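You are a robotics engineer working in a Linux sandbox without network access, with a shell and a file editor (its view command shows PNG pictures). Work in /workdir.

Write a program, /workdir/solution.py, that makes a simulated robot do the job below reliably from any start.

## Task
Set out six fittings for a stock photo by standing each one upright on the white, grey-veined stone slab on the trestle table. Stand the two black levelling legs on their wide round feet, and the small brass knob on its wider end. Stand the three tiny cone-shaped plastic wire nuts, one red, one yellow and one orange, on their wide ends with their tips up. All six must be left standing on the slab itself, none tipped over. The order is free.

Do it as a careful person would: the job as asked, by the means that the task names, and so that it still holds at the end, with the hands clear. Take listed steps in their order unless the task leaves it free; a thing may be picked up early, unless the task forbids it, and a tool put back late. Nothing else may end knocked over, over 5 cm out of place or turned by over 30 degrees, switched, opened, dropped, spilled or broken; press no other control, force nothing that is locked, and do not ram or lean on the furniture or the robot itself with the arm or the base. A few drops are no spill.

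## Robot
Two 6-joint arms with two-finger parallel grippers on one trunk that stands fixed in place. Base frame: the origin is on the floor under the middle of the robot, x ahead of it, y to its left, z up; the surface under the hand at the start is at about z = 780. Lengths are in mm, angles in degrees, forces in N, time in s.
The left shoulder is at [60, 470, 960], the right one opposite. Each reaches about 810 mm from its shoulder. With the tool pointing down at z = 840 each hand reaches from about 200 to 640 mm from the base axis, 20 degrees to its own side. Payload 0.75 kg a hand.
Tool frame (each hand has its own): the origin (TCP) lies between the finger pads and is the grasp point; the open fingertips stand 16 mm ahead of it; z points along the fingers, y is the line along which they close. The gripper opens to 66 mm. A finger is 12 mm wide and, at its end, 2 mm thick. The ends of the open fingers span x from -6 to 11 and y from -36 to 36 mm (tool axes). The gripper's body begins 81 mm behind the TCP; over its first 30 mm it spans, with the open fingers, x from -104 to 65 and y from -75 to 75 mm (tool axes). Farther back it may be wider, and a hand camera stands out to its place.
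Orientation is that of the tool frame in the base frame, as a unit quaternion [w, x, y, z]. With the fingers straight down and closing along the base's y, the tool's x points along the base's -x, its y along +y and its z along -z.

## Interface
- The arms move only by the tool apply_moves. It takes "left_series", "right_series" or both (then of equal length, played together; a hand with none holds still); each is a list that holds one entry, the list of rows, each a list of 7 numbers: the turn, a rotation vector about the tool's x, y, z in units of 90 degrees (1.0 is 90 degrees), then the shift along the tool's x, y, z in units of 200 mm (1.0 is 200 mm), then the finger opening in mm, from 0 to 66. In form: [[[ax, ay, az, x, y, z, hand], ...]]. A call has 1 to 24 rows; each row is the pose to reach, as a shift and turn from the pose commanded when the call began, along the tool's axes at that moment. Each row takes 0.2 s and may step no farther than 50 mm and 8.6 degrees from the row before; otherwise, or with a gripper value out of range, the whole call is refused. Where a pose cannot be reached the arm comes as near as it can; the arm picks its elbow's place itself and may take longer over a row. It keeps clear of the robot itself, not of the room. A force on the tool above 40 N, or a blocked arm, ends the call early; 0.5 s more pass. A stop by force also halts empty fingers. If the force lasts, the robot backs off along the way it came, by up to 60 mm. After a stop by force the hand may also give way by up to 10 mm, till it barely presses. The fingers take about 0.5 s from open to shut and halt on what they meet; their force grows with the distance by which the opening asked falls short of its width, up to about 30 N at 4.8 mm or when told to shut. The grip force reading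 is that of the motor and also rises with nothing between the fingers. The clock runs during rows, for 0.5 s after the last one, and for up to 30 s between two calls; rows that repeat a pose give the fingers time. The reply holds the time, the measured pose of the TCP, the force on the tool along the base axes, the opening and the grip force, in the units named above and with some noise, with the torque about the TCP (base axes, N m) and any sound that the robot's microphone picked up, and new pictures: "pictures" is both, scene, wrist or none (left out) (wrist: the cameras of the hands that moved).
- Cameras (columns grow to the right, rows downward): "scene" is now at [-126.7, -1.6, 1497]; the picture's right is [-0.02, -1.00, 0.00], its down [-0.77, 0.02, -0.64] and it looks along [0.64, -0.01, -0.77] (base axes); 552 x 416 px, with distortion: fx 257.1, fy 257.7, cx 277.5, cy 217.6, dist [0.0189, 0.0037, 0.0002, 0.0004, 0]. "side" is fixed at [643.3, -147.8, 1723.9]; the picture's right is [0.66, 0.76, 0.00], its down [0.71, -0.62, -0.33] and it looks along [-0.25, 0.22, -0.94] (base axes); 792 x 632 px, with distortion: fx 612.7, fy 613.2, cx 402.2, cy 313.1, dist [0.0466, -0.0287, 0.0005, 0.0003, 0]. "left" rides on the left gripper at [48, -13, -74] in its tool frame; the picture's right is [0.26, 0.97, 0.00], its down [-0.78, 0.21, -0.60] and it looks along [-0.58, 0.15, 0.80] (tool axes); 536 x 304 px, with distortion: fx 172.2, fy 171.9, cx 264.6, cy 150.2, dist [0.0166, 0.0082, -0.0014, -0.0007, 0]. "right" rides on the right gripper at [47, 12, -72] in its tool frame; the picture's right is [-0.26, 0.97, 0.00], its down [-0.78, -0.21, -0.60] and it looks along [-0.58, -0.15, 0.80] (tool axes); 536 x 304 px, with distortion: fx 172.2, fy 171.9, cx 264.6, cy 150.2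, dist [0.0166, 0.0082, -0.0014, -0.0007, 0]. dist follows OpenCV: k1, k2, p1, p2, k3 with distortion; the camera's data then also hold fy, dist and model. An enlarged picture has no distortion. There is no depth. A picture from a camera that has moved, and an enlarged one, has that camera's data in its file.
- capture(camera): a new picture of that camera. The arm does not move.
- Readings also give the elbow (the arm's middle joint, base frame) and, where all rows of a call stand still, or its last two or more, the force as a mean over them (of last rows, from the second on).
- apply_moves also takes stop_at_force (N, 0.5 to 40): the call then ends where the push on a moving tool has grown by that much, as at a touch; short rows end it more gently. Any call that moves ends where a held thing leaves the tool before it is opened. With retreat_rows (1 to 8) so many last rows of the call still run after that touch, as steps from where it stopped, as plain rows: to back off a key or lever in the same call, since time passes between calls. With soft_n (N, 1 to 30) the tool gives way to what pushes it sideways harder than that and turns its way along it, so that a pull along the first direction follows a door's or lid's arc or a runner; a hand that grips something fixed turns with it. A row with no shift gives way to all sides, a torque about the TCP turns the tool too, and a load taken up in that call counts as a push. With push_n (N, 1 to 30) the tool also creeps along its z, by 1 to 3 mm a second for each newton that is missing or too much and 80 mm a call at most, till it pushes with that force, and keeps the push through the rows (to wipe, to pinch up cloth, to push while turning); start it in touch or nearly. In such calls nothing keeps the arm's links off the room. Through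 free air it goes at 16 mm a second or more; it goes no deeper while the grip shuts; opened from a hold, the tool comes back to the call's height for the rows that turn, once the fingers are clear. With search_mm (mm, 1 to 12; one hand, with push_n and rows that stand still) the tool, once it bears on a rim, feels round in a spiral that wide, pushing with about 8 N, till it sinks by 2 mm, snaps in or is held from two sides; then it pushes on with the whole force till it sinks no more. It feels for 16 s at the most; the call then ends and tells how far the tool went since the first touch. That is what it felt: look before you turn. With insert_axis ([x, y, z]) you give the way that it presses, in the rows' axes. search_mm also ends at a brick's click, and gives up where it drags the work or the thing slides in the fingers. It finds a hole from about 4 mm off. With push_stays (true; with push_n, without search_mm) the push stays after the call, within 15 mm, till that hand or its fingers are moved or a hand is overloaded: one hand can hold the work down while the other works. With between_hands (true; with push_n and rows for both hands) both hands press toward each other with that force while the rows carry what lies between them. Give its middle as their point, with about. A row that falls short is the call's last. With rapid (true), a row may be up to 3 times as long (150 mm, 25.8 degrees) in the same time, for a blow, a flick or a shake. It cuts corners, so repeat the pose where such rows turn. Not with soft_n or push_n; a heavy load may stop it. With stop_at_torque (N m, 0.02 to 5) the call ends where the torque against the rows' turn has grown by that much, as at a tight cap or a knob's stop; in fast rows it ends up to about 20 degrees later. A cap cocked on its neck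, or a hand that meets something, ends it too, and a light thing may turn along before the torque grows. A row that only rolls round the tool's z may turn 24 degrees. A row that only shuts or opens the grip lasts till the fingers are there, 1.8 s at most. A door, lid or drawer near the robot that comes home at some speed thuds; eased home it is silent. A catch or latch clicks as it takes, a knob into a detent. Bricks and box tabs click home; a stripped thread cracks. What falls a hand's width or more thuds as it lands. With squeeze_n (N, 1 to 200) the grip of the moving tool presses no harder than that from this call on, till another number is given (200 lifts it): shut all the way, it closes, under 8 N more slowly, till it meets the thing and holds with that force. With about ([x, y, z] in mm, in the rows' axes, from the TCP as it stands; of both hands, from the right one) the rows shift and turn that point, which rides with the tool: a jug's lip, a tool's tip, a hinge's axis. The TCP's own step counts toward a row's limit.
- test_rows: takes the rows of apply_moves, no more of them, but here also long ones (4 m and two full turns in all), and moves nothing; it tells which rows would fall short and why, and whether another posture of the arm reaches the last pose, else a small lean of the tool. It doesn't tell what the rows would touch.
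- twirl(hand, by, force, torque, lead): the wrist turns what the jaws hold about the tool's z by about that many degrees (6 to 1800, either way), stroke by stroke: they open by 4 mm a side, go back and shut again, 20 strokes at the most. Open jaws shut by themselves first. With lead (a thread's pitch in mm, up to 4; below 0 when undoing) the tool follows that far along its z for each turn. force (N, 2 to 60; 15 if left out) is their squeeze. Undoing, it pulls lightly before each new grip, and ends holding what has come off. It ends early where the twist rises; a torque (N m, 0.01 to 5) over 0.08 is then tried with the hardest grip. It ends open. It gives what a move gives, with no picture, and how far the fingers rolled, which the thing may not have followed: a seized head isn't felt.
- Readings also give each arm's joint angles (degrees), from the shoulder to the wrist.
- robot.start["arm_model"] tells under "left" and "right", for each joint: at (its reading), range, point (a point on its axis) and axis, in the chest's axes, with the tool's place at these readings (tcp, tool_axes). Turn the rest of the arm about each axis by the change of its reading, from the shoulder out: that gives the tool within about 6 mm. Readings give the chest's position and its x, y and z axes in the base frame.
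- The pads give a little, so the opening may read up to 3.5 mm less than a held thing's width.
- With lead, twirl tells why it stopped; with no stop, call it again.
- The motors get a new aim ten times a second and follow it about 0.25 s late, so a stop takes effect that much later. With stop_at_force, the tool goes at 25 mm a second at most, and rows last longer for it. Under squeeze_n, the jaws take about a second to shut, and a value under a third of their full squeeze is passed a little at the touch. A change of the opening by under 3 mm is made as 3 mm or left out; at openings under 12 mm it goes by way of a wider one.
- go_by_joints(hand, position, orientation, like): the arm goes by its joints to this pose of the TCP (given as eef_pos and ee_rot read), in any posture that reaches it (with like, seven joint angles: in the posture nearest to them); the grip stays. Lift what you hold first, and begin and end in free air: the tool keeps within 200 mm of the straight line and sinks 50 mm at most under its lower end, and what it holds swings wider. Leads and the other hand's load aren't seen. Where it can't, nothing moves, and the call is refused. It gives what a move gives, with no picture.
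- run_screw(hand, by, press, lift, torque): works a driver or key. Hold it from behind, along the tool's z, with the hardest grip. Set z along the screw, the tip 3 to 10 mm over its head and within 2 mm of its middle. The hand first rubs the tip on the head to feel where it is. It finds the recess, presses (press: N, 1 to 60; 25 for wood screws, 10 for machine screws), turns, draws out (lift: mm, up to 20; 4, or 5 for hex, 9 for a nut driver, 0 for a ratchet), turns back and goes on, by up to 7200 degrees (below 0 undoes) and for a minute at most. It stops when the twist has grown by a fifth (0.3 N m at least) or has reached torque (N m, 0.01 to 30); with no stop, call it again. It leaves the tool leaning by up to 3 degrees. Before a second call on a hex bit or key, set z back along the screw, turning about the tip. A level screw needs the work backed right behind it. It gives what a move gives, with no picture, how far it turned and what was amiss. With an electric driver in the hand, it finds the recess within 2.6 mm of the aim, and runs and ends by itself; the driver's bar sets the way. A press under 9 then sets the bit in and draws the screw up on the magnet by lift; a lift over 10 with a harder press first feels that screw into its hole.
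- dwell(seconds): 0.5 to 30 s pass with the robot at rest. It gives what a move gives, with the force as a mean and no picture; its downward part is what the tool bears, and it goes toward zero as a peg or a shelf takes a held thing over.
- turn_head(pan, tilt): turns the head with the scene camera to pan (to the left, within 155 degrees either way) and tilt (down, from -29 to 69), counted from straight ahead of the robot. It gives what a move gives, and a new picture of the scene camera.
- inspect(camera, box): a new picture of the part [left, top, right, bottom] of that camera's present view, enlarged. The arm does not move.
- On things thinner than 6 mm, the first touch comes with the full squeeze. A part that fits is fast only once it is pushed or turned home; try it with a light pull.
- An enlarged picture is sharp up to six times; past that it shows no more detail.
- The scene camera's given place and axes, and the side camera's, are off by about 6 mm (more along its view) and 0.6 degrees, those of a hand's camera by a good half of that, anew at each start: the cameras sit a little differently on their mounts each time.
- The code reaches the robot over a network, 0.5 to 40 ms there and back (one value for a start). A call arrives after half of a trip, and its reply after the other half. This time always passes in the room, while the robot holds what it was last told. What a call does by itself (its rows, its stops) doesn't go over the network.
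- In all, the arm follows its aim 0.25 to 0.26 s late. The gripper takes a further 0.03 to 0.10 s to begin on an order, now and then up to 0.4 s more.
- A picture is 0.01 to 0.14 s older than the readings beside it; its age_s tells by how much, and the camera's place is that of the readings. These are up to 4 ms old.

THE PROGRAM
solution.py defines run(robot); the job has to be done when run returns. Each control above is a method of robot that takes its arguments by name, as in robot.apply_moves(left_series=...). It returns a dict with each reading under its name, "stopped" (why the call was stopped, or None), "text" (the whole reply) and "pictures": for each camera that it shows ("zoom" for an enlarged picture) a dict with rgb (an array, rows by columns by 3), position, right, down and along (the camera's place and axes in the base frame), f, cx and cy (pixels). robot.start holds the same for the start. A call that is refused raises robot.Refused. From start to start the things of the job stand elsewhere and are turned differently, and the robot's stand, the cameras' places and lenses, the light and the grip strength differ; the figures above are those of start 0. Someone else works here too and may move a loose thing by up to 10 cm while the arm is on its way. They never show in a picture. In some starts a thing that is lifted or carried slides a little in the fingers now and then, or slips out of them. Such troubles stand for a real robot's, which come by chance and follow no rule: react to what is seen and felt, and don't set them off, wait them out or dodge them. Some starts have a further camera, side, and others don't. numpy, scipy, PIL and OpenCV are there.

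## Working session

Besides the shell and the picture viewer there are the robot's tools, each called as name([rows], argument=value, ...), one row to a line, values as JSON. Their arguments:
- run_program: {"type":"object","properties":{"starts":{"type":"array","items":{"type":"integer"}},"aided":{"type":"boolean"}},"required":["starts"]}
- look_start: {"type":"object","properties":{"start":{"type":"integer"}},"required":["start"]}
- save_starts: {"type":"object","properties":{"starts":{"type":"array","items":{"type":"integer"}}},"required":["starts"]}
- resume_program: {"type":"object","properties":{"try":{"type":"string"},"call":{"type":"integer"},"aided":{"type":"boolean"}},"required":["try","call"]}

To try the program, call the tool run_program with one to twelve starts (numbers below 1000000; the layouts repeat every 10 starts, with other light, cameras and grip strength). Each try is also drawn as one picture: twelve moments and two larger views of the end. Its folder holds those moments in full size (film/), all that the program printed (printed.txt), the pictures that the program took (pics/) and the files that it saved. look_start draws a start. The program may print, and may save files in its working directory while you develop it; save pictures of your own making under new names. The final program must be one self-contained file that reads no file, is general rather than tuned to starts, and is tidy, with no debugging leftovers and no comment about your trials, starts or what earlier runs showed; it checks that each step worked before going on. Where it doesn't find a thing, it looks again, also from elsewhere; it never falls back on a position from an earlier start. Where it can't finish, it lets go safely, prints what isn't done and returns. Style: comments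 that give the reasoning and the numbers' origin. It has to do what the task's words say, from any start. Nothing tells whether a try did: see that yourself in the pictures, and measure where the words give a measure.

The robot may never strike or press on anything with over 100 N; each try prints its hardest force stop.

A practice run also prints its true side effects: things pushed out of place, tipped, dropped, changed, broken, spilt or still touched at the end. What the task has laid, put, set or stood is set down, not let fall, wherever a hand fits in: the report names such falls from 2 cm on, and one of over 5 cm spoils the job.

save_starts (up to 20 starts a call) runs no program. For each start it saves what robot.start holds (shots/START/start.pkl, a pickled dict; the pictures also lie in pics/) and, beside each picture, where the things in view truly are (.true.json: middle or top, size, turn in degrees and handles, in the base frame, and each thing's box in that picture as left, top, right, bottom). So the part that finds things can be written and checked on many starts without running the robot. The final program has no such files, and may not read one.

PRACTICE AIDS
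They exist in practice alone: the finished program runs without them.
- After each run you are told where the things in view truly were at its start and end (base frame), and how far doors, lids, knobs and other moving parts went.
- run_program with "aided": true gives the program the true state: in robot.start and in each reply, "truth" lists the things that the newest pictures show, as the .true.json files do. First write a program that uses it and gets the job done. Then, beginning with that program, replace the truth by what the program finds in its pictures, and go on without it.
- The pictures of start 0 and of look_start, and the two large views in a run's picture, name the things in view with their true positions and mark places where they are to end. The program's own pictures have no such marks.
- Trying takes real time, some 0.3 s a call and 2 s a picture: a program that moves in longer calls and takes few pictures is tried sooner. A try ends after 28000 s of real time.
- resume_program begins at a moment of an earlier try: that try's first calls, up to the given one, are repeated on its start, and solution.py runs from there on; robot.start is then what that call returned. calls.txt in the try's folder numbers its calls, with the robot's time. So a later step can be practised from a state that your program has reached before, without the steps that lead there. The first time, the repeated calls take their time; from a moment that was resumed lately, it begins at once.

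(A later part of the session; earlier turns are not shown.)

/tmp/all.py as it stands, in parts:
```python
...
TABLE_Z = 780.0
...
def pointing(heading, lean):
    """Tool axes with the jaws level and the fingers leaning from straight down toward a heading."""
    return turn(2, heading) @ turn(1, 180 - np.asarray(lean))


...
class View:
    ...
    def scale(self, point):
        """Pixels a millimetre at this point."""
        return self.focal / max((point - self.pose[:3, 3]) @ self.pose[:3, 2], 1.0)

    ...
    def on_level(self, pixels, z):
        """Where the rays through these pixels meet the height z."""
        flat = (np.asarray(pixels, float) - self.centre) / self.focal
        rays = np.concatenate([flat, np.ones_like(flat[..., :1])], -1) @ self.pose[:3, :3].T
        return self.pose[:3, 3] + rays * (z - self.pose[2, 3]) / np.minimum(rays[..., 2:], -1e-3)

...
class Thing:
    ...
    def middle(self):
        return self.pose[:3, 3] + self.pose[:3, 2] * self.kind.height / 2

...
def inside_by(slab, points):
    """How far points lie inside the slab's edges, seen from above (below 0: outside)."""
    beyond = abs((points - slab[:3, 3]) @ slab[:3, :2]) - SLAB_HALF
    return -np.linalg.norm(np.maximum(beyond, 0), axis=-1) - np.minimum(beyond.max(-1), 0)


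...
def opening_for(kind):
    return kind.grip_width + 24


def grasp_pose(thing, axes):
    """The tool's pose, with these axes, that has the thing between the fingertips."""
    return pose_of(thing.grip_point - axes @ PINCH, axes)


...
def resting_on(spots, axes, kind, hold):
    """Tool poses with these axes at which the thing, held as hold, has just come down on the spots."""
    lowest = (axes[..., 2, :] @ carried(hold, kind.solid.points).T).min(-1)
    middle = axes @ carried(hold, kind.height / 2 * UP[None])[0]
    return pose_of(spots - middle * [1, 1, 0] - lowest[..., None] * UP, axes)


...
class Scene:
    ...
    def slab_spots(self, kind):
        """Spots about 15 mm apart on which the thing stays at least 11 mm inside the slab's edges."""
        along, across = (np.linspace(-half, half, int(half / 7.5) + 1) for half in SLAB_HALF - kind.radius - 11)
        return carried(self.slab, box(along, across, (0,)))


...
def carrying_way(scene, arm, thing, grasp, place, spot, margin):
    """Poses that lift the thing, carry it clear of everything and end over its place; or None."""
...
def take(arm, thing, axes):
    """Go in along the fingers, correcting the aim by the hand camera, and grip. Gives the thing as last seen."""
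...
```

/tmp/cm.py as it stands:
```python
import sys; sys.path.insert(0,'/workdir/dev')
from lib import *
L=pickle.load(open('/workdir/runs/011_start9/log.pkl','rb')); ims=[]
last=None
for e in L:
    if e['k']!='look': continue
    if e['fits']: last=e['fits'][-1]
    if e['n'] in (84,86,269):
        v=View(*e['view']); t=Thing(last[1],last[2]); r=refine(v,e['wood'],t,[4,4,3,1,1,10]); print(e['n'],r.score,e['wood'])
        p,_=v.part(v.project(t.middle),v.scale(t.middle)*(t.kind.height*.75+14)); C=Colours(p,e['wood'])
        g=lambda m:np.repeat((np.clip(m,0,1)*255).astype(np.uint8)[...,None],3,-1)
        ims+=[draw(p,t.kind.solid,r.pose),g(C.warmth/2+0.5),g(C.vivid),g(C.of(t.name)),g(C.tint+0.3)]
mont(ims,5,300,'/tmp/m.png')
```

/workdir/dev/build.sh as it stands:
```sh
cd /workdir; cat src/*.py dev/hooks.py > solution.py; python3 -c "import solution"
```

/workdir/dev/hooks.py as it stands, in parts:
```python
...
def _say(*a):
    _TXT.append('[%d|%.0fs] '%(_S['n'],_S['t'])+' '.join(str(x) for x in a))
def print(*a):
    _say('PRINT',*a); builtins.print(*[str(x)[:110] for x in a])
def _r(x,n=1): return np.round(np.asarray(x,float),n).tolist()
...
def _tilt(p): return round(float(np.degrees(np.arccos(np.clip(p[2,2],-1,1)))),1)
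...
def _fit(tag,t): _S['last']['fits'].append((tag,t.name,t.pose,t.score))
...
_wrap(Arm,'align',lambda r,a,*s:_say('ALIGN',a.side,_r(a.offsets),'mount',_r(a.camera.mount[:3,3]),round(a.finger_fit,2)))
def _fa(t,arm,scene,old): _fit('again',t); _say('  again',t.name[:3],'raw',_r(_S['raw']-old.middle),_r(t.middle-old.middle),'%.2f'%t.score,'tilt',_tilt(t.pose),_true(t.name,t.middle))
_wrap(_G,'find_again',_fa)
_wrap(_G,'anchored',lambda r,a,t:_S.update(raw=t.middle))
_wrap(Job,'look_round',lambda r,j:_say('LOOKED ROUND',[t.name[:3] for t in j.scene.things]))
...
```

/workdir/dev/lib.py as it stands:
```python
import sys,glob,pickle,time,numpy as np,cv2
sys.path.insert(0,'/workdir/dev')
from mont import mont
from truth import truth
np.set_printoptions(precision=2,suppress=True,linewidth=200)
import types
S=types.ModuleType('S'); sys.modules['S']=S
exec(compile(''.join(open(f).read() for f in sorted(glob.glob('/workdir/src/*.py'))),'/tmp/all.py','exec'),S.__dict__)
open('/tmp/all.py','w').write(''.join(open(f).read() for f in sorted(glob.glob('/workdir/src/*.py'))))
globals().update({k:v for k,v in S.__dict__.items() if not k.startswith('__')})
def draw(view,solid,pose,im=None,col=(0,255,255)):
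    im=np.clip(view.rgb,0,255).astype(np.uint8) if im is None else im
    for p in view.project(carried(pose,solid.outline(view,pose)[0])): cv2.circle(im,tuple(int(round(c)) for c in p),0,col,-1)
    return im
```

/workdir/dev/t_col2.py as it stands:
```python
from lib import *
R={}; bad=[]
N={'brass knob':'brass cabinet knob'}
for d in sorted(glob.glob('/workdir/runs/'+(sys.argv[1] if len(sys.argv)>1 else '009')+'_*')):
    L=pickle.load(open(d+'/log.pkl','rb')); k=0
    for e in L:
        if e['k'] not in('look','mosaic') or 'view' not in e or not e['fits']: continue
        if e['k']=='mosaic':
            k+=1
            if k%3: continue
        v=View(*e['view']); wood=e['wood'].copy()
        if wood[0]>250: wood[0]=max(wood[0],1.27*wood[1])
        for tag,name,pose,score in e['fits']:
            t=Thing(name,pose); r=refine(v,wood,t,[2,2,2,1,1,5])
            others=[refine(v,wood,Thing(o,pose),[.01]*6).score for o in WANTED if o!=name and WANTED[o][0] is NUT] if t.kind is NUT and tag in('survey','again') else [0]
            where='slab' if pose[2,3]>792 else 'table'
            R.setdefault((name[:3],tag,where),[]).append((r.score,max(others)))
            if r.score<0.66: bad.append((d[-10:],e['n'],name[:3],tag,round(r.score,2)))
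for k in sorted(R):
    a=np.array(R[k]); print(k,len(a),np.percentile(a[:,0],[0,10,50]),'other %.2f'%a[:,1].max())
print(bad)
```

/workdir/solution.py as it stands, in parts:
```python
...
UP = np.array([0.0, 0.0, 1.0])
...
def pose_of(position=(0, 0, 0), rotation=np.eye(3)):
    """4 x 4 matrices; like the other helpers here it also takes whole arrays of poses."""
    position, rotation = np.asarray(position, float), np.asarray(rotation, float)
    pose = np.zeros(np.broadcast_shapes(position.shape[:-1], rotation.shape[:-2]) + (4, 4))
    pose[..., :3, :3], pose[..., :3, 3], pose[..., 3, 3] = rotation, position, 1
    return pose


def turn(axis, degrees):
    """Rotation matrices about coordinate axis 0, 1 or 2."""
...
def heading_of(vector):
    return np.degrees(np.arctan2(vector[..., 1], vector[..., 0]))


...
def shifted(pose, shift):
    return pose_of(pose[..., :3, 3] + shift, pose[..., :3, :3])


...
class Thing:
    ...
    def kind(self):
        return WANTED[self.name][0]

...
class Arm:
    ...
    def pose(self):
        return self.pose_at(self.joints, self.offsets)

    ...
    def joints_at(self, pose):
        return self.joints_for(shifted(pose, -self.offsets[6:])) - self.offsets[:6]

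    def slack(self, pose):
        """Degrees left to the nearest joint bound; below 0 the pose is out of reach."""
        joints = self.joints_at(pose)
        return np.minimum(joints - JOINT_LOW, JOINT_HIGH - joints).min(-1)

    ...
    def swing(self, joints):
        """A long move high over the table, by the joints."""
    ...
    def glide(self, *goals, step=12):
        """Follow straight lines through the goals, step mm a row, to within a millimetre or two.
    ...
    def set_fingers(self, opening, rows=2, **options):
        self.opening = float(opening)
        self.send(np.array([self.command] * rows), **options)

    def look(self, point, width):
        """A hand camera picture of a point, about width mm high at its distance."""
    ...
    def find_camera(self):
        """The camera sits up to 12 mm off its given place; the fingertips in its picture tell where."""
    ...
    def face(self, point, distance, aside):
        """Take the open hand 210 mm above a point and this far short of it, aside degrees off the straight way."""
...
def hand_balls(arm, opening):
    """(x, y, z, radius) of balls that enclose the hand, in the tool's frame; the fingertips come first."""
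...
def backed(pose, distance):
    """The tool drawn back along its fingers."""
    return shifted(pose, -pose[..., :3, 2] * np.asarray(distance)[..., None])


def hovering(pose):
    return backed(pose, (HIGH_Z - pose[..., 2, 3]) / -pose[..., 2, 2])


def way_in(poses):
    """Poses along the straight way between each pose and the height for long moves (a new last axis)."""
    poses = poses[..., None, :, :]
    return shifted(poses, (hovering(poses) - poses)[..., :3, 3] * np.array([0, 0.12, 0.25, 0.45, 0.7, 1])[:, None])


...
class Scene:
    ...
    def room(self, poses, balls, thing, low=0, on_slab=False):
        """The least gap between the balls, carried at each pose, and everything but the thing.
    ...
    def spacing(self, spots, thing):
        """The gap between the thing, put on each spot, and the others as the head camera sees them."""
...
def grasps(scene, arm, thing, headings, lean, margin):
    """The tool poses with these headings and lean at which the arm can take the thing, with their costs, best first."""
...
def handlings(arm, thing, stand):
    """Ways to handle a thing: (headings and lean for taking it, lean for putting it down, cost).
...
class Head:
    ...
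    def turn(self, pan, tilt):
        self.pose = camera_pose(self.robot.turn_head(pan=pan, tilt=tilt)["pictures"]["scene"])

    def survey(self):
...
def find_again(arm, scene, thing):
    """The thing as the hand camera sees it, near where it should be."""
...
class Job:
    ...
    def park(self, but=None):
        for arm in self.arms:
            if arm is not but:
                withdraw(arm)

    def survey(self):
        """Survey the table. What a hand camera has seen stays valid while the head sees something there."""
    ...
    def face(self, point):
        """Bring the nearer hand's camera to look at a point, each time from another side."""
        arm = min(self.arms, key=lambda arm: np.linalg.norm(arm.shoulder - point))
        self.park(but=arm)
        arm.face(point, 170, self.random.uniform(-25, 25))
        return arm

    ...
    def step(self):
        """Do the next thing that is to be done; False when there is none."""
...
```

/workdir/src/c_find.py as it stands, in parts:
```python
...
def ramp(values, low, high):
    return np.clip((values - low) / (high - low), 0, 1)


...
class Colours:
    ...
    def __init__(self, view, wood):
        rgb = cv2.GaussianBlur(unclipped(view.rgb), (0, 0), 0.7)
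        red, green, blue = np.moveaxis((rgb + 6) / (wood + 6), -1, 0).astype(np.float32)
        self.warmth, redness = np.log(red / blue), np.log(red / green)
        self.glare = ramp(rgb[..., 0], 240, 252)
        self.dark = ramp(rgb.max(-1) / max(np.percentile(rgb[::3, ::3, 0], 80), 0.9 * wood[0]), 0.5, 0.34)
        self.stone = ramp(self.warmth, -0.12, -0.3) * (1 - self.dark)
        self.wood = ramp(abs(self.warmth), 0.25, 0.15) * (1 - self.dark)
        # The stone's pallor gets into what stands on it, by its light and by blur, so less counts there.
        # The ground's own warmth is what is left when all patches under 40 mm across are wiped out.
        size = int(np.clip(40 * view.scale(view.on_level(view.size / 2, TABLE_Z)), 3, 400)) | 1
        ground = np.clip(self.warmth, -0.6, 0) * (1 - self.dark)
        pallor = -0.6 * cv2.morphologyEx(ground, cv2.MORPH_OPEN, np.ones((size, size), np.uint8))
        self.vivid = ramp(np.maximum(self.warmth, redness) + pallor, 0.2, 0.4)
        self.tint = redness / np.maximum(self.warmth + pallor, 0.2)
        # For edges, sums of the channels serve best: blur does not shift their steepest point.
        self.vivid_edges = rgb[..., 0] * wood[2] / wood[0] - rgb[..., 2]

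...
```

```bash
cd /workdir && python3 - <<'E'
def sub(path, old, new):
    s=open(path).read(); assert s.count(old)==1,(path,old,s.count(old)); open(path,'w').write(s.replace(old,new))
sub('src/c_find.py','''        # The ground's own warmth is what is left when all patches under 40 mm across are wiped out.
        size = int(np.clip(40 * view.scale(view.on_level(view.size / 2, TABLE_Z)), 3, 400)) | 1
        ground = np.clip(self.warmth, -0.6, 0) * (1 - self.dark)
        pallor = -0.6 * cv2.morphologyEx(ground, cv2.MORPH_OPEN, np.ones((size, size), np.uint8))
''','''        # The ground's own warmth is its mean over a square of 40 mm, the things and the fingers left out.
        size = int(np.clip(40 * view.scale(view.on_level(view.size / 2, TABLE_Z)), 15, 400))
        bare = (ramp(np.maximum(self.warmth, redness), 0.2, 0.1) * (1 - self.dark) * ~view.hidden).astype(np.float32)
        total, weight = (cv2.blur(image, (size, size)) for image in (bare * np.clip(self.warmth, -0.6, 0), bare))
        pallor = -0.6 * total / (weight + 0.01)
''')
sub('dev/hooks.py',"def _fa(t,arm,scene,old): _fit('again',t);","def _fa(t,arm,scene,old): _fit('again',_S['rawt']);")
sub('dev/hooks.py',"_S.update(raw=t.middle)","_S.update(raw=t.middle,rawt=t)")
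E
cat > dev/cmp.sh <<'E'
python3 dev/t_col2.py 009 > /tmp/after009.txt & python3 dev/t_col2.py 011 > /tmp/after011.txt; wait
for r in 009 011; do paste <(head -n -1 /tmp/before$r.txt) <(head -n -1 /tmp/after$r.txt | cut -d')' -f2) | grep -v lev; tail -n1 /tmp/after$r.txt; done
E
bash dev/cmp.sh; python3 /tmp/cm.py
```

```text
('bra', 'again', 'slab') 9 [0.96 0.96 0.96] other 0.00	 9 [0.95 0.95 0.95] other 0.00
('bra', 'again', 'table') 21 [0.84 0.87 0.94] other 0.00	 21 [0.84 0.87 0.93] other 0.00
('bra', 'follow', 'table') 34 [0.65 0.8  0.91] other 0.00	 34 [0.78 0.83 0.91] other 0.00
('bra', 'hold', 'slab') 29 [0.81 0.84 0.93] other 0.00	 29 [0.8  0.84 0.89] other 0.00
('bra', 'survey', 'slab') 10 [0.82 0.86 0.87] other 0.00	 10 [0.8  0.83 0.84] other 0.00
('bra', 'survey', 'table') 25 [0.8  0.83 0.88] other 0.00	 25 [0.79 0.82 0.88] other 0.00
('ora', 'again', 'slab') 3 [0.99 0.99 0.99] other 0.01	 3 [0.98 0.98 0.98] other 0.01
('ora', 'again', 'table') 17 [0.92 0.96 0.97] other 0.19	 17 [0.94 0.96 0.97] other 0.18
('ora', 'follow', 'table') 46 [0.81 0.86 0.95] other 0.00	 46 [0.84 0.85 0.93] other 0.00
('ora', 'hold', 'slab') 30 [0.6  0.8  0.92] other 0.00	 30 [0.68 0.8  0.89] other 0.00
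('ora', 'survey', 'slab') 7 [0.89 0.9  0.93] other 0.01	 7 [0.88 0.89 0.91] other 0.01
('ora', 'survey', 'table') 23 [0.85 0.94 0.95] other 0.03	 23 [0.85 0.93 0.95] other 0.03
('red', 'again', 'slab') 10 [0.95 0.95 0.96] other 0.15	 10 [0.94 0.95 0.96] other 0.13
('red', 'again', 'table') 17 [0.95 0.96 0.97] other 0.12	 17 [0.94 0.96 0.97] other 0.12
('red', 'follow', 'table') 41 [0.79 0.93 0.97] other 0.00	 41 [0.82 0.92 0.96] other 0.00
('red', 'hold', 'slab') 31 [0.78 0.87 0.96] other 0.00	 31 [0.81 0.83 0.96] other 0.00
('red', 'survey', 'slab') 15 [0.85 0.86 0.9 ] other 0.08	 15 [0.85 0.86 0.9 ] other 0.07
('red', 'survey', 'table') 19 [0.88 0.9  0.91] other 0.06	 19 [0.88 0.89 0.91] other 0.05
('yel', 'again', 'slab') 10 [0.9  0.91 0.93] other 0.03	 10 [0.89 0.89 0.92] other 0.03
('yel', 'again', 'table') 19 [0.87 0.93 0.98] other 0.11	 19 [0.87 0.91 0.97] other 0.11
('yel', 'follow', 'table') 43 [0.72 0.82 0.95] other 0.00	 43 [0.83 0.89 0.94] other 0.00
('yel', 'hold', 'slab') 32 [0.62 0.77 0.94] other 0.00	 32 [0.68 0.84 0.93] other 0.00
('yel', 'survey', 'slab') 17 [0.82 0.83 0.85] other 0.00	 17 [0.81 0.82 0.83] other 0.00
('yel', 'survey', 'table') 18 [0.89 0.91 0.92] other 0.01	 18 [0.89 0.9  0.92] other 0.01
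[('009_start2', 54, 'lev', 'hold', 0.66), ('009_start3', 94, 'lev', 'hold', 0.56)]
('bra', 'again', 'slab') 4 [0.88 0.9  0.94] other 0.00	 4 [0.86 0.88 0.93] other 0.00
('bra', 'again', 'table') 6 [0.83 0.83 0.87] other 0.00	 6 [0.81 0.82 0.86] other 0.00
('bra', 'follow', 'table') 19 [0.56 0.56 0.86] other 0.00	 19 [0.79 0.81 0.87] other 0.00
('bra', 'hold', 'slab') 13 [0.63 0.7  0.84] other 0.00	 13 [0.62 0.76 0.87] other 0.00
('bra', 'survey', 'slab') 3 [0.82 0.83 0.87] other 0.00	 3 [0.79 0.8  0.85] other 0.00
('bra', 'survey', 'table') 9 [0.83 0.83 0.91] other 0.00	 9 [0.82 0.82 0.89] other 0.00
('ora', 'again', 'slab') 4 [0.86 0.9  0.98] other 0.28	 4 [0.86 0.9  0.98] other 0.30
('ora', 'again', 'table') 6 [-0.09  0.44  0.98] other 0.10	 6 [-0.1   0.43  0.97] other 0.10
('ora', 'follow', 'table') 18 [0.9  0.9  0.93] other 0.00	 18 [0.87 0.88 0.91] other 0.00
('ora', 'hold', 'slab') 12 [0.72 0.73 0.87] other 0.00	 12 [0.76 0.78 0.86] other 0.00
('ora', 'survey', 'slab') 4 [0.91 0.91 0.92] other 0.03	 4 [0.9 0.9 0.9] other 0.03
('ora', 'survey', 'table') 8 [0.93 0.94 0.96] other 0.01	 8 [0.92 0.93 0.95] other 0.02
('red', 'again', 'slab') 4 [0.91 0.92 0.95] other 0.18	 4 [0.93 0.93 0.95] other 0.16
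('red', 'again', 'table') 6 [0.95 0.95 0.97] other 0.11	 6 [0.94 0.94 0.96] other 0.11
('red', 'follow', 'table') 13 [0.94 0.95 0.97] other 0.00	 13 [0.93 0.93 0.96] other 0.00
('red', 'hold', 'slab') 12 [0.82 0.84 0.96] other 0.00	 12 [0.82 0.88 0.96] other 0.00
('red', 'survey', 'slab') 5 [0.88 0.89 0.91] other 0.07	 5 [0.88 0.89 0.91] other 0.06
('red', 'survey', 'table') 7 [0.89 0.89 0.9 ] other 0.03	 7 [0.88 0.89 0.89] other 0.03
('yel', 'again', 'slab') 4 [0.88 0.9  0.93] other 0.02	 4 [0.87 0.88 0.92] other 0.02
('yel', 'again', 'table') 5 [-0.13  0.29  0.93] other 0.00	 5 [-0.14  0.27  0.93] other 0.00
('yel', 'follow', 'table') 18 [0.91 0.91 0.94] other 0.00	 18 [0.89 0.9  0.92] other 0.00
('yel', 'hold', 'slab') 12 [0.65 0.86 0.94] other 0.00	 12 [0.69 0.84 0.93] other 0.00
('yel', 'survey', 'slab') 6 [0.84 0.84 0.84] other 0.00	 6 [0.82 0.82 0.83] other 0.00
('yel', 'survey', 'table') 6 [0.92 0.92 0.93] other 0.01	 6 [0.91 0.92 0.93] other 0.01
[('011_start3', 40, 'lev', 'again', 0.37), ('011_start3', 170, 'yel', 'again', -0.14), ('011_start3', 231, 'bra', 'hold', 0.62), ('011_start6', 40, 'lev', 'again', 0.46), ('011_start6', 168, 'ora', 'again', -0.1)]
84 0.8275004029273987 [294.6  233.26 152.4 ]
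86 0.8486473560333252 [294.6  233.26 152.4 ]
269 0.8043826222419739 [294.6  233.26 152.4 ]
```

```bash
cd /workdir && cat > dev/prelude.py <<'E'

# ======== development prelude: topple things, then start the job afresh ========
_PRE=dict(names=('nut','knob'),first=False,stop=False,n=9)
def _topple(robot):
    job=Job(robot); rng=np.random.default_rng(int(abs(robot.start['left_eef_pos'][0]*10)))
    for arm in job.arms: arm.find_camera()
    job.head.turn(0,48); job.step(); job.step()
    if _PRE['first']:
        for _ in range(12):
            try:
                if not job.step(): break
            except Setback as s: print(s)
    job.survey()
    things=[t for t in job.scene.things if t.name.split()[-1] in _PRE['names']]
    for k in rng.permutation(len(things))[:_PRE['n']]:
        t=things[k]; job.park()
        picks=sorted(((c+w[3],p,arm) for arm in job.arms for w in handlings(arm,t,True) for c,p in grasps(job.scene,arm,t,w[0],w[1],8)[:1]),key=lambda x:x[0])
        if not picks: continue
        _,g,arm=picks[0]
        try:
            arm.swing(arm.joints_at(hovering(g))); arm.set_fingers(40); t=find_again(arm,job.scene,t); arm.set_fingers(0,rows=4)
            H=t.kind.height; tip=t.pose[:3,3]+UP*(H*0.8)
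            for _ in range(30):
                d=turn(2,rng.uniform(0,360))[:,0]
                a=pose_of(tip-d*(min(t.kind.radius,14)+16)-g[:3,:3]@[3,0,16],g[:3,:3]); b=shifted(a,d*(18+H*0.95))
                ps=np.r_[way_in(a),way_in(b)]
                if arm.slack(ps).min()>0 and job.scene.room(ps,hand_balls(arm,0),t,4,True).min()>5 and (job.scene.ground(t.middle)==job.scene.ground(t.middle+d*(H+20))) and job.scene.spacing((t.pose[:3,3]+d*H)[None],t)[0]>15: break
            else: continue
            arm.glide(hovering(a),backed(a,25)); arm.glide(a,step=5); arm.glide(b,step=8); arm.glide(hovering(b)); _say('TOPPLED',t.name,'toward %d'%heading_of(d))
        except Setback as s: print('prelude',s)
    job.park(); z=[[[0,0,0,0,0,0,66]]*4]
    robot.start=robot.apply_moves(left_series=z,right_series=z,pictures='both'); _say('PRELUDE DONE'); builtins.print('prelude ends at call',_S['n'])
_job=_run
def _peek(robot):
    job=Job(robot)
    for arm in job.arms: arm.find_camera()
    job.head.turn(0,48); job.step(); job.step(); job.survey()
    for t in _S['truth']:
        if t.get('tilt',0)>20:
            p=np.array(t['centre'])+job.scene.slab[:3,3]*[1,1,0]-np.array([x for x in _S['truth0'] if 'slab' in x['name']][0]['centre'])*[1,1,0]; _say('TRUTH',t)
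            arm=job.face(p); arm.look(p,60)
def _run(robot):
    _S['truth0']=robot.start.get('truth')
    if robot.start['t']<1: _topple(robot)
    (_peek if _PRE['stop'] else _job)(robot)
E
cat > dev/build.sh <<'E'
# sh dev/build.sh [python dict of prelude options]
cd /workdir; cat src/*.py dev/hooks.py > solution.py
if [ -n "$1" ]; then cat dev/prelude.py >> solution.py; echo "_PRE.update($1)" >> solution.py; fi
python3 -c "import solution"
E
sh dev/build.sh "stop=True"
```

```text
(no output)
```

run_program(starts=[2,5,6], aided=true)

```text
start 2: the program ran to its end; ended at 73 s after 93 calls; force stops 0; side effects: none; picture: runs/012_start2/film.png
truly, at the start (base frame, mm): levelling leg middle [359.0, 257.0, 825.0], turned 26.0 degrees; quartz sample slab middle [640.0, 60.0, 790.0], turned 90.0 degrees; levelling leg middle [422.0, 356.0, 825.0], turned -153.0 degrees; brass cabinet knob middle [457.0, -225.0, 794.0], turned -100.0 degrees; red wire nut middle [513.0, 195.0, 792.0], turned 48.0 degrees; yellow wire nut middle [555.0, -193.0, 792.0], turned 138.0 degrees; orange wire nut middle [335.0, -53.0, 792.0], turned -56.0 degrees
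truly, at the end (base frame, mm): levelling leg middle [359.0, 257.0, 825.0], turned 26.0 degrees; quartz sample slab middle [640.0, 60.0, 790.0], turned 90.0 degrees; levelling leg middle [422.0, 356.0, 825.0], turned -153.0 degrees; brass cabinet knob middle [457.0, -225.0, 794.0], turned -100.0 degrees; red wire nut middle [513.0, 195.0, 792.0], turned 48.0 degrees; yellow wire nut middle [555.0, -193.0, 792.0], turned 138.0 degrees; orange wire nut middle [335.0, -53.0, 792.0], turned -56.0 degrees; magazine slide middle [389.0, 619.0, 816.0], slid to 0.0 (shut 0.0, open 125.0); safety nose middle [519.0, 586.0, 810.0], slid to -0.0 (shut 0.0, open 6.0); magazine catch middle [324.0, 631.0, 816.0], turned to -0.0 degrees (shut 0.0, open 90.0); nailer magazine middle [409.0, 619.0, 795.0], slid to -0.0 (shut 0.0, open 0.0); air hose coupler middle [348.0, 750.0, 854.0], turned -90.0 degrees; air coupler lock sleeve middle [348.0, 750.0, 853.0], turned to 0.0 degrees (shut 0.0, open 60.0); nailer trigger middle [466.0, 710.0, 809.0], slid to -0.0 (shut 0.0, open 6.0); brad nailer middle [439.0, 688.0, 808.0], turned -90.0 degrees
truly, parts that move: magazine slide slides from 0 (shut) to 125 (open) mm: 0 at the start, 0 to 0 on the way, 0 at the end; safety nose slides from 0 (shut) to 6 (open) mm: -0 at the start, -0 to -0 on the way, -0 at the end; magazine catch turns from 0 (shut) to 90 (open) degrees: -0 at the start, -0 to -0 on the way, -0 at the end; nailer magazine slides from 0 (shut) to 0 (open) mm: -0 at the start, -0 to -0 on the way, -0 at the end; air coupler lock sleeve turns from 0 (shut) to 60 (open) degrees: 0 at the start, 0 to 0 on the way, 0 at the end; nailer trigger slides from 0 (shut) to 6 (open) mm: -0 at the start, -0 to -0 on the way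, -0 at the end; orbit sander battery latch turns from 0 (shut) to 22 (open) degrees: 0 at the start, 0 to 0 on the way, 0 at the end
prelude ends at call 58

start 5: the program ran to its end; ended at 77 s after 93 calls; force stops 0; side effects: none; picture: runs/012_start5/film.png
truly, at the start (base frame, mm): levelling leg middle [493.0, 318.0, 825.0], turned 101.0 degrees; quartz sample slab middle [640.0, 182.0, 790.0], turned 90.0 degrees; levelling leg middle [349.0, 380.0, 825.0], turned 102.0 degrees; brass cabinet knob middle [505.0, -103.0, 794.0], turned -12.0 degrees; red wire nut middle [369.0, 233.0, 792.0], turned -111.0 degrees; yellow wire nut middle [356.0, 26.0, 792.0], turned -132.0 degrees; orange wire nut middle [311.0, 62.0, 792.0], turned -49.0 degrees; magazine slide middle [390.0, 619.0, 816.0], slid to 0.0 (shut 0.0, open 125.0); magazine catch middle [324.0, 631.0, 816.0], turned to -0.0 degrees (shut 0.0, open 90.0); nailer magazine middle [410.0, 619.0, 795.0], slid to -0.0 (shut 0.0, open 0.0); safety nose middle [519.0, 586.0, 810.0], slid to -0.0 (shut 0.0, open 6.0)
truly, at the end (base frame, mm): levelling leg middle [493.0, 318.0, 825.0], turned 101.0 degrees; quartz sample slab middle [640.0, 182.0, 790.0], turned 90.0 degrees; levelling leg middle [349.0, 380.0, 825.0], turned 102.0 degrees; brass cabinet knob middle [505.0, -103.0, 794.0], turned -12.0 degrees; red wire nut middle [369.0, 233.0, 792.0], turned -111.0 degrees; yellow wire nut middle [356.0, 26.0, 792.0], turned -132.0 degrees; orange wire nut middle [311.0, 62.0, 792.0], turned -49.0 degrees; magazine slide middle [390.0, 619.0, 816.0], slid to 0.0 (shut 0.0, open 125.0); safety nose middle [519.0, 586.0, 810.0], slid to -0.0 (shut 0.0, open 6.0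); magazine catch middle [324.0, 631.0, 816.0], turned to -0.0 degrees (shut 0.0, open 90.0); nailer magazine middle [410.0, 619.0, 795.0], slid to -0.0 (shut 0.0, open 0.0); air hose coupler middle [348.0, 750.0, 854.0], turned -90.0 degrees; air coupler lock sleeve middle [348.0, 750.0, 853.0], turned to 0.0 degrees (shut 0.0, open 60.0); nailer trigger middle [466.0, 710.0, 809.0], slid to -0.0 (shut 0.0, open 6.0); brad nailer middle [439.0, 688.0, 808.0], turned -90.0 degrees; spare strip of brads middle [700.0, 482.0, 782.0], turned -180.0 degrees
truly, parts that move: magazine slide slides from 0 (shut) to 125 (open) mm: 0 at the start, 0 to 0 on the way, 0 at the end; magazine catch turns from 0 (shut) to 90 (open) degrees: -0 at the start, -0 to -0 on the way, -0 at the end; nailer magazine slides from 0 (shut) to 0 (open) mm: -0 at the start, -0 to -0 on the way, -0 at the end; safety nose slides from 0 (shut) to 6 (open) mm: -0 at the start, -0 to -0 on the way, -0 at the end; air coupler lock sleeve turns from 0 (shut) to 60 (open) degrees: 0 at the start, 0 to 0 on the way, 0 at the end; nailer trigger slides from 0 (shut) to 6 (open) mm: -0 at the start, -0 to -0 on the way, -0 at the end
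prelude ends at call 58

start 6: the program ran to its end; ended at 70 s after 93 calls; force stops 0; side effects: none; picture: runs/012_start6/film.png
truly, at the start (base frame, mm): levelling leg middle [438.0, 57.0, 825.0], turned -155.0 degrees; quartz sample slab middle [640.0, 64.0, 790.0], turned 90.0 degrees; levelling leg middle [421.0, 347.0, 825.0], turned 160.0 degrees; brass cabinet knob middle [645.0, -202.0, 794.0], turned -70.0 degrees; red wire nut middle [470.0, -62.0, 792.0], turned -30.0 degrees; yellow wire nut middle [393.0, -181.0, 792.0], turned -48.0 degrees; orange wire nut middle [504.0, -12.0, 792.0], turned 12.0 degrees
truly, at the end (base frame, mm): levelling leg middle [438.0, 57.0, 825.0], turned -155.0 degrees; quartz sample slab middle [640.0, 64.0, 790.0], turned 90.0 degrees; levelling leg middle [421.0, 347.0, 825.0], turned 160.0 degrees; brass cabinet knob middle [645.0, -202.0, 794.0], turned -70.0 degrees; red wire nut middle [470.0, -62.0, 792.0], turned -30.0 degrees; yellow wire nut middle [393.0, -181.0, 792.0], turned -48.0 degrees; orange wire nut middle [504.0, -12.0, 792.0], turned 12.0 degrees; magazine slide middle [390.0, 619.0, 816.0], slid to 0.0 (shut 0.0, open 125.0); safety nose middle [519.0, 586.0, 810.0], slid to -0.0 (shut 0.0, open 6.0); magazine catch middle [324.0, 631.0, 816.0], turned to -0.0 degrees (shut 0.0, open 90.0); nailer magazine middle [410.0, 619.0, 795.0], slid to -0.0 (shut 0.0, open 0.0); air hose coupler middle [348.0, 750.0, 854.0], turned -90.0 degrees; air coupler lock sleeve middle [348.0, 750.0, 853.0], turned to 0.0 degrees (shut 0.0, open 60.0); nailer trigger middle [466.0, 710.0, 809.0], slid to -0.0 (shut 0.0, open 6.0); brad nailer middle [439.0, 688.0, 808.0],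 turned -90.0 degrees
truly, parts that move: magazine slide slides from 0 (shut) to 125 (open) mm: 0 at the start, 0 to 0 on the way, 0 at the end; safety nose slides from 0 (shut) to 6 (open) mm: -0 at the start, -0 to -0 on the way, -0 at the end; magazine catch turns from 0 (shut) to 90 (open) degrees: -0 at the start, -0 to -0 on the way, -0 at the end; nailer magazine slides from 0 (shut) to 0 (open) mm: -0 at the start, -0 to -0 on the way, -0 at the end; air coupler lock sleeve turns from 0 (shut) to 60 (open) degrees: 0 at the start, 0 to 0 on the way, 0 at the end; nailer trigger slides from 0 (shut) to 6 (open) mm: -0 at the start, -0 to -0 on the way, -0 at the end
prelude ends at call 58
```

```bash
cd /workdir && cat runs/012_start2/log.txt | cut -c1-200; sed -n 36,60p runs/012_start2/calls.txt | cut -c1-100
```

```text
[13|5s] SURVEY slab [646.0, 71.0] lev(425,365)0.95 lev(363,265)0.95 red(517,205)0.93 yel(562,-181)0.92 ora(341,-43)0.92 bra(464,-214)0.88
[16|12s] ALIGN left [-0.2, 0.1, 0.1, -3.1, 0.4, -1.1, 3.3, -0.3, -0.2] mount [1.4, -4.5, -11.4] 0.92
[25|13s] SURVEY slab [646.0, 71.0] lev(425,364)0.96 red(517,205)0.95 lev(363,265)0.95 ora(341,-43)0.93 yel(561,-181)0.91 bra(464,-214)0.88
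[28|20s] ALIGN right [0.2, 0.3, 0.2, 0.0, -0.0, 0.9, 5.7, 7.2, -0.7] mount [3.6, -7.3, -7.5] 0.99
[37|22s] SURVEY slab [646.0, 71.0] lev(425,365)0.96 lev(363,265)0.95 red(517,205)0.93 yel(562,-181)0.93 ora(341,-43)0.92 bra(464,-214)0.88
[39|30s]   fingers 40 -> 40.0 0.0
[40|30s]   again yel raw [-4.9, -0.1, -2.3] [-1.7, -0.0, -0.5] 0.96 tilt 0.2 TRUE [555.0, -193.0, 792.0] yaw 138.0 tilt 0 z [780.0, 804.0]
[41|32s]   fingers 0 -> 0.0 25.7
[44|36s]   fingers 40 -> 40.0 0.0
[45|36s]   again bra raw [-0.7, -0.4, -1.1] [-0.3, -0.2, -0.9] 0.90 tilt 0.1 TRUE [457.0, -225.0, 794.0] yaw -100.0 tilt 0 z [780.0, 808.0]
[46|38s]   fingers 0 -> 0.0 25.8
[49|43s]   fingers 40 -> 40.0 0.0
[50|43s]   again red raw [2.0, 0.2, 0.0] [0.9, 0.2, -0.5] 0.97 tilt 0.2 TRUE [513.0, 195.0, 792.0] yaw 48.0 tilt 0 z [780.0, 804.0]
[51|44s]   fingers 0 -> 0.0 25.5
[54|49s]   fingers 40 -> 40.0 0.1
[55|49s]   again ora raw [0.4, 1.4, -0.7] [0.1, 0.9, -0.8] 0.97 tilt 0.2 TRUE [335.0, -53.0, 792.0] yaw -56.0 tilt 0 z [780.0, 804.0]
[56|51s]   fingers 0 -> 0.0 25.8
[58|54s] PRELUDE DONE
[69|56s] SURVEY slab [646.0, 71.0] lev(425,365)0.96 lev(363,265)0.95 red(517,205)0.94 yel(561,-181)0.92 ora(341,-43)0.91 bra(464,-214)0.89
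[72|63s] ALIGN left [-0.2, 0.1, 0.1, -3.1, 0.4, -1.1, 3.1, -0.1, -0.2] mount [1.2, -4.5, -10.7] 0.82
[81|64s] SURVEY slab [646.0, 71.0] lev(425,365)0.96 lev(363,265)0.95 red(518,205)0.94 yel(561,-181)0.92 ora(341,-43)0.92 bra(464,-214)0.89
[84|71s] ALIGN right [0.2, 0.3, 0.2, 0.0, -0.0, 0.9, 5.7, 7.4, -0.7] mount [3.4, -7.4, -7.7] 0.99
[93|73s] SURVEY slab [646.0, 71.0] lev(425,365)0.95 lev(363,265)0.95 red(518,205)0.94 ora(341,-43)0.93 yel(562,-181)0.93 bra(464,-214)0.88
36 22.0 s inspect
37 22.0 s inspect
38 29.2 s go_by_joints
39 30.4 s apply_moves
40 30.4 s inspect
41 32.1 s apply_moves
42 33.9 s go_by_joints
43 35.4 s go_by_joints
44 36.5 s apply_moves
45 36.5 s inspect
46 38.5 s apply_moves
47 40.0 s go_by_joints
48 41.7 s go_by_joints
49 42.8 s apply_moves
50 42.9 s inspect
51 44.5 s apply_moves
52 46.1 s go_by_joints
53 48.1 s go_by_joints
54 49.2 s apply_moves
55 49.2 s inspect
56 50.8 s apply_moves
57 52.8 s go_by_joints
58 54.5 s apply_moves
59 54.5 s inspect
60 54.5 s inspect
```

```bash
cd /workdir && sed -i 's/t=things\[k\]; job.park()/t=things[k]; job.park(); sc=job.scene.without(t)/; s/job.scene.room(ps,hand/sc.room(ps,hand/; s/job.scene.spacing((t.pose/sc.spacing((t.pose/' dev/prelude.py && sh dev/build.sh "stop=True"
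```

```text
(no output)
```

run_program(starts=[6,8], aided=true)

```text
start 6: the program ran to its end; ended at 113 s after 109 calls; force stops 0; side effects: none; picture: runs/013_start6/film.png
truly, at the start (base frame, mm): levelling leg middle [438.0, 57.0, 825.0], turned -155.0 degrees; quartz sample slab middle [640.0, 64.0, 790.0], turned 90.0 degrees; levelling leg middle [421.0, 347.0, 825.0], turned 160.0 degrees; brass cabinet knob middle [645.0, -202.0, 794.0], turned -70.0 degrees; red wire nut middle [470.0, -62.0, 792.0], turned -30.0 degrees; yellow wire nut middle [393.0, -181.0, 792.0], turned -48.0 degrees; orange wire nut middle [504.0, -12.0, 792.0], turned 12.0 degrees
truly, at the end (base frame, mm): levelling leg middle [438.0, 57.0, 825.0], turned -155.0 degrees; quartz sample slab middle [640.0, 64.0, 790.0], turned 90.0 degrees; levelling leg middle [421.0, 347.0, 825.0], turned 160.0 degrees; brass cabinet knob middle [615.0, -209.0, 794.0], turned -72.0 degrees; red wire nut middle [448.0, -52.0, 792.0], turned -29.0 degrees; yellow wire nut middle [379.0, -165.0, 792.0], turned -47.0 degrees; orange wire nut middle [500.0, 5.0, 792.0], turned 15.0 degrees; magazine slide middle [390.0, 619.0, 816.0], slid to 0.0 (shut 0.0, open 125.0); safety nose middle [519.0, 586.0, 810.0], slid to -0.0 (shut 0.0, open 6.0); magazine catch middle [324.0, 631.0, 816.0], turned to -0.0 degrees (shut 0.0, open 90.0); nailer magazine middle [410.0, 619.0, 795.0], slid to -0.0 (shut 0.0, open 0.0); air hose coupler middle [348.0, 750.0, 854.0], turned -90.0 degrees; air coupler lock sleeve middle [348.0, 750.0, 853.0], turned to 0.0 degrees (shut 0.0, open 60.0); nailer trigger middle [466.0, 710.0, 809.0], slid to -0.0 (shut 0.0,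 open 6.0); brad nailer middle [439.0, 688.0, 808.0], turned -90.0 degrees
truly, parts that move: magazine slide slides from 0 (shut) to 125 (open) mm: 0 at the start, 0 to 0 on the way, 0 at the end; safety nose slides from 0 (shut) to 6 (open) mm: -0 at the start, -0 to -0 on the way, -0 at the end; magazine catch turns from 0 (shut) to 90 (open) degrees: -0 at the start, -0 to -0 on the way, -0 at the end; nailer magazine slides from 0 (shut) to 0 (open) mm: -0 at the start, -0 to -0 on the way, -0 at the end; air coupler lock sleeve turns from 0 (shut) to 60 (open) degrees: 0 at the start, 0 to 0 on the way, 0 at the end; nailer trigger slides from 0 (shut) to 6 (open) mm: -0 at the start, -0 to -0 on the way, -0 at the end
prelude ends at call 74

start 8: the program ran to its end; ended at 115 s after 109 calls; force stops 0; side effects: none; picture: runs/013_start8/film.png
truly, at the start (base frame, mm): levelling leg middle [366.0, 64.0, 825.0], turned 76.0 degrees; quartz sample slab middle [661.0, -86.0, 790.0], turned 84.0 degrees; levelling leg middle [476.0, 187.0, 825.0], turned -98.0 degrees; brass cabinet knob middle [536.0, -375.0, 794.0], turned -108.0 degrees; red wire nut middle [469.0, -261.0, 792.0], turned 137.0 degrees; yellow wire nut middle [490.0, -359.0, 792.0], turned 148.0 degrees; orange wire nut middle [345.0, -185.0, 792.0], turned 163.0 degrees
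truly, at the end (base frame, mm): levelling leg middle [366.0, 64.0, 825.0], turned 76.0 degrees; quartz sample slab middle [661.0, -86.0, 790.0], turned 84.0 degrees; levelling leg middle [476.0, 187.0, 825.0], turned -98.0 degrees; brass cabinet knob middle [549.0, -398.0, 794.0], turned -106.0 degrees; red wire nut middle [456.0, -275.0, 792.0], turned 147.0 degrees; yellow wire nut middle [468.0, -346.0, 792.0], turned 147.0 degrees; orange wire nut middle [351.0, -173.0, 792.0], turned 169.0 degrees; air hose coupler middle [348.0, 550.0, 854.0], turned -90.0 degrees; air coupler lock sleeve middle [348.0, 550.0, 853.0], turned to 0.0 degrees (shut 0.0, open 60.0); nailer trigger middle [466.0, 510.0, 809.0], slid to -0.0 (shut 0.0, open 6.0); brad nailer middle [439.0, 488.0, 808.0], turned -90.0 degrees; magazine slide middle [390.0, 419.0, 816.0], slid to 0.0 (shut 0.0, open 125.0); magazine catch middle [324.0, 431.0, 816.0], turned to -0.0 degrees (shut 0.0, open 90.0); nailer magazine middle [410.0, 419.0, 795.0], slid to -0.0 (shut 0.0, open 0.0)
truly, parts that move: air coupler lock sleeve turns from 0 (shut) to 60 (open) degrees: 0 at the start, 0 to 0 on the way, 0 at the end; nailer trigger slides from 0 (shut) to 6 (open) mm: -0 at the start, -0 to -0 on the way, -0 at the end; magazine slide slides from 0 (shut) to 125 (open) mm: 0 at the start, 0 to 0 on the way, 0 at the end; magazine catch turns from 0 (shut) to 90 (open) degrees: -0 at the start, -0 to -0 on the way, -0 at the end; nailer magazine slides from 0 (shut) to 0 (open) mm: -0 at the start, -0 to -0 on the way, -0 at the end; safety nose slides from 0 (shut) to 6 (open) mm: -0 at the start, -0 to -0 on the way, -0 at the end; orbit sander battery latch turns from 0 (shut) to 22 (open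) degrees: 0 at the start, 0 to 0 on the way, 0 at the end
prelude ends at call 74
```

```bash
cd /workdir && python3 - <<'E'
s=open('dev/prelude.py').read()
i=s.index("        picks=sorted("); j=s.index("        except Setback as s: print('prelude',s)")
s=s[:i]+'''        picks=sorted(((c+abs(w[1]-40)/5,p,arm) for arm in job.arms for w in handlings(arm,t,True) for c,p in grasps(job.scene,arm,t,w[0],w[1],8)[:1]),key=lambda x:x[0])
        if not picks: continue
        _,g,arm=picks[0]
        try:
            arm.swing(arm.joints_at(hovering(g))); arm.set_fingers(opening_for(t.kind)); t=find_again(arm,job.scene,t)
            g=grasp_pose(t,g[:3,:3]); hold=np.linalg.inv(g)@t.pose; want=rng.random()<_PRE['slab']
            for n in range(4000):
                spot=rng.choice(sc.slab_spots(t.kind)) if want and n<2500 else np.r_[t.middle[:2]+rng.normal(0,30,2),TABLE_Z]
                if spot[2]==TABLE_Z and inside_by(sc.slab,spot)>-t.kind.height*0.9: continue
                ax=pointing(heading_of(spot-arm.shoulder)+rng.uniform(-60,60),rng.uniform(20,55))@turn(2,rng.uniform(-160,160))
                b=resting_on(spot,ax,t.kind,hold)
                if not 72<_tilt(b@hold)<110 or arm.slack(way_in(b)).min()<0 or sc.spacing(spot[None],t)[0]<t.kind.height: continue
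                if sc.room(way_in(b),hand_balls(arm,t.kind.grip_width+14),t,2,True).min()<4: continue
                way=carrying_way(sc,arm,t,g,b,spot,4)
                if way: break
            else: continue
            take(arm,t,g[:3,:3]); arm.glide(*[shifted(w,8*UP) for w in way]); arm.glide(shifted(b,rng.uniform(8,20)*UP),step=5)
            arm.set_fingers(t.kind.grip_width+20,rows=4); arm.glide(hovering(arm.pose)); _say('TOPPLED',t.name,_r(spot,0),'toward %d'%heading_of((b@hold)[:3,2]))
            job.scene=replace(sc,things=sc.things+[Thing(t.name,b@hold)])
'''+s[j:]
s=s.replace("n=9)","n=9,slab=0.4)")
open('dev/prelude.py','w').write(s)
E
sh dev/build.sh "stop=True"
```

```text
(no output)
```

run_program(starts=[6,8], aided=true)

```text
start 6: the program ran to its end; ended at 186 s after 152 calls; force stops 0; side effects: knob tipped; picture: runs/014_start6/film.png
truly, at the start (base frame, mm): levelling leg middle [438.0, 57.0, 825.0], turned -155.0 degrees; quartz sample slab middle [640.0, 64.0, 790.0], turned 90.0 degrees; levelling leg middle [421.0, 347.0, 825.0], turned 160.0 degrees; brass cabinet knob middle [645.0, -202.0, 794.0], turned -70.0 degrees; red wire nut middle [470.0, -62.0, 792.0], turned -30.0 degrees; yellow wire nut middle [393.0, -181.0, 792.0], turned -48.0 degrees; orange wire nut middle [504.0, -12.0, 792.0], turned 12.0 degrees
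truly, at the end (base frame, mm): levelling leg middle [438.0, 57.0, 825.0], turned -155.0 degrees; quartz sample slab middle [640.0, 64.0, 790.0], turned 90.0 degrees; levelling leg middle [421.0, 347.0, 825.0], turned 160.0 degrees; brass cabinet knob middle [623.0, -222.0, 794.0], turned 163.0 degrees; red wire nut middle [614.0, 14.0, 806.0], turned 75.0 degrees; yellow wire nut middle [637.0, -85.0, 806.0], turned 158.0 degrees; orange wire nut middle [581.0, -54.0, 806.0], turned 106.0 degrees; magazine slide middle [390.0, 619.0, 816.0], slid to 0.0 (shut 0.0, open 125.0); strip of brads middle [419.0, 620.0, 810.0], turned 90.0 degrees; safety nose middle [519.0, 586.0, 810.0], slid to -0.0 (shut 0.0, open 6.0); magazine catch middle [324.0, 631.0, 816.0], turned to -0.0 degrees (shut 0.0, open 90.0); nailer magazine middle [410.0, 619.0, 795.0], slid to -0.0 (shut 0.0, open 0.0); air hose coupler middle [348.0, 750.0, 854.0], turned -90.0 degrees; air coupler lock sleeve middle [348.0, 750.0, 853.0], turned to 0.0 degrees (shut 0.0, open 60.0); nailer trigger middle [466.0, 710.0, 809.0], slid to -0.0 (shut 0.0, open 6.0); brad nailer middle [439.0, 688.0, 808.0], turned -90.0 degrees
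truly, parts that move: magazine slide slides from 0 (shut) to 125 (open) mm: 0 at the start, 0 to 0 on the way, 0 at the end; safety nose slides from 0 (shut) to 6 (open) mm: -0 at the start, -0 to -0 on the way, -0 at the end; magazine catch turns from 0 (shut) to 90 (open) degrees: -0 at the start, -0 to -0 on the way, -0 at the end; nailer magazine slides from 0 (shut) to 0 (open) mm: -0 at the start, -0 to -0 on the way, -0 at the end; air coupler lock sleeve turns from 0 (shut) to 60 (open) degrees: 0 at the start, 0 to 0 on the way, 0 at the end; nailer trigger slides from 0 (shut) to 6 (open) mm: -0 at the start, -0 to -0 on the way, -0 at the end; orbit sander battery latch turns from 0 (shut) to 22 (open) degrees: 0 at the start, 0 to 0 on the way, 0 at the end
prelude ends at call 107

start 8: the program ran to its end; ended at 190 s after 157 calls; force stops 0; side effects: knob tipped; picture: runs/014_start8/film.png
truly, at the start (base frame, mm): levelling leg middle [366.0, 64.0, 825.0], turned 76.0 degrees; quartz sample slab middle [661.0, -86.0, 790.0], turned 84.0 degrees; levelling leg middle [476.0, 187.0, 825.0], turned -98.0 degrees; brass cabinet knob middle [536.0, -375.0, 794.0], turned -108.0 degrees; red wire nut middle [469.0, -261.0, 792.0], turned 137.0 degrees; yellow wire nut middle [490.0, -359.0, 792.0], turned 148.0 degrees; orange wire nut middle [345.0, -185.0, 792.0], turned 163.0 degrees
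truly, at the end (base frame, mm): levelling leg middle [366.0, 64.0, 825.0], turned 76.0 degrees; quartz sample slab middle [661.0, -86.0, 790.0], turned 84.0 degrees; levelling leg middle [476.0, 187.0, 825.0], turned -98.0 degrees; brass cabinet knob middle [640.0, -76.0, 815.0], turned -170.0 degrees; red wire nut middle [620.0, -205.0, 806.0], turned -122.0 degrees; yellow wire nut middle [501.0, -374.0, 786.0], turned -7.0 degrees; orange wire nut middle [341.0, -224.0, 785.0], turned 117.0 degrees; air hose coupler middle [348.0, 550.0, 854.0], turned -90.0 degrees; air coupler lock sleeve middle [348.0, 550.0, 853.0], turned to 0.0 degrees (shut 0.0, open 60.0); nailer trigger middle [466.0, 510.0, 809.0], slid to -0.0 (shut 0.0, open 6.0); brad nailer middle [439.0, 488.0, 808.0], turned -90.0 degrees; magazine slide middle [390.0, 419.0, 816.0], slid to 0.0 (shut 0.0, open 125.0); magazine catch middle [324.0, 431.0, 816.0], turned to -0.0 degrees (shut 0.0, open 90.0); nailer magazine middle [410.0, 419.0, 795.0], slid to -0.0 (shut 0.0, open 0.0)
truly, parts that move: air coupler lock sleeve turns from 0 (shut) to 60 (open) degrees: 0 at the start, 0 to 0 on the way, 0 at the end; nailer trigger slides from 0 (shut) to 6 (open) mm: -0 at the start, -0 to -0 on the way, -0 at the end; magazine slide slides from 0 (shut) to 125 (open) mm: 0 at the start, 0 to 0 on the way, 0 at the end; magazine catch turns from 0 (shut) to 90 (open) degrees: -0 at the start, -0 to -0 on the way, -0 at the end; nailer magazine slides from 0 (shut) to 0 (open) mm: -0 at the start, -0 to -0 on the way, -0 at the end; safety nose slides from 0 (shut) to 6 (open) mm: -0 at the start, -0 to -0 on the way, -0 at the end; orbit sander battery latch turns from 0 (shut) to 22 (open)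 degrees: 0 at the start, 0 to 0 on the way, 0 at the end
prelude ends at call 114
```

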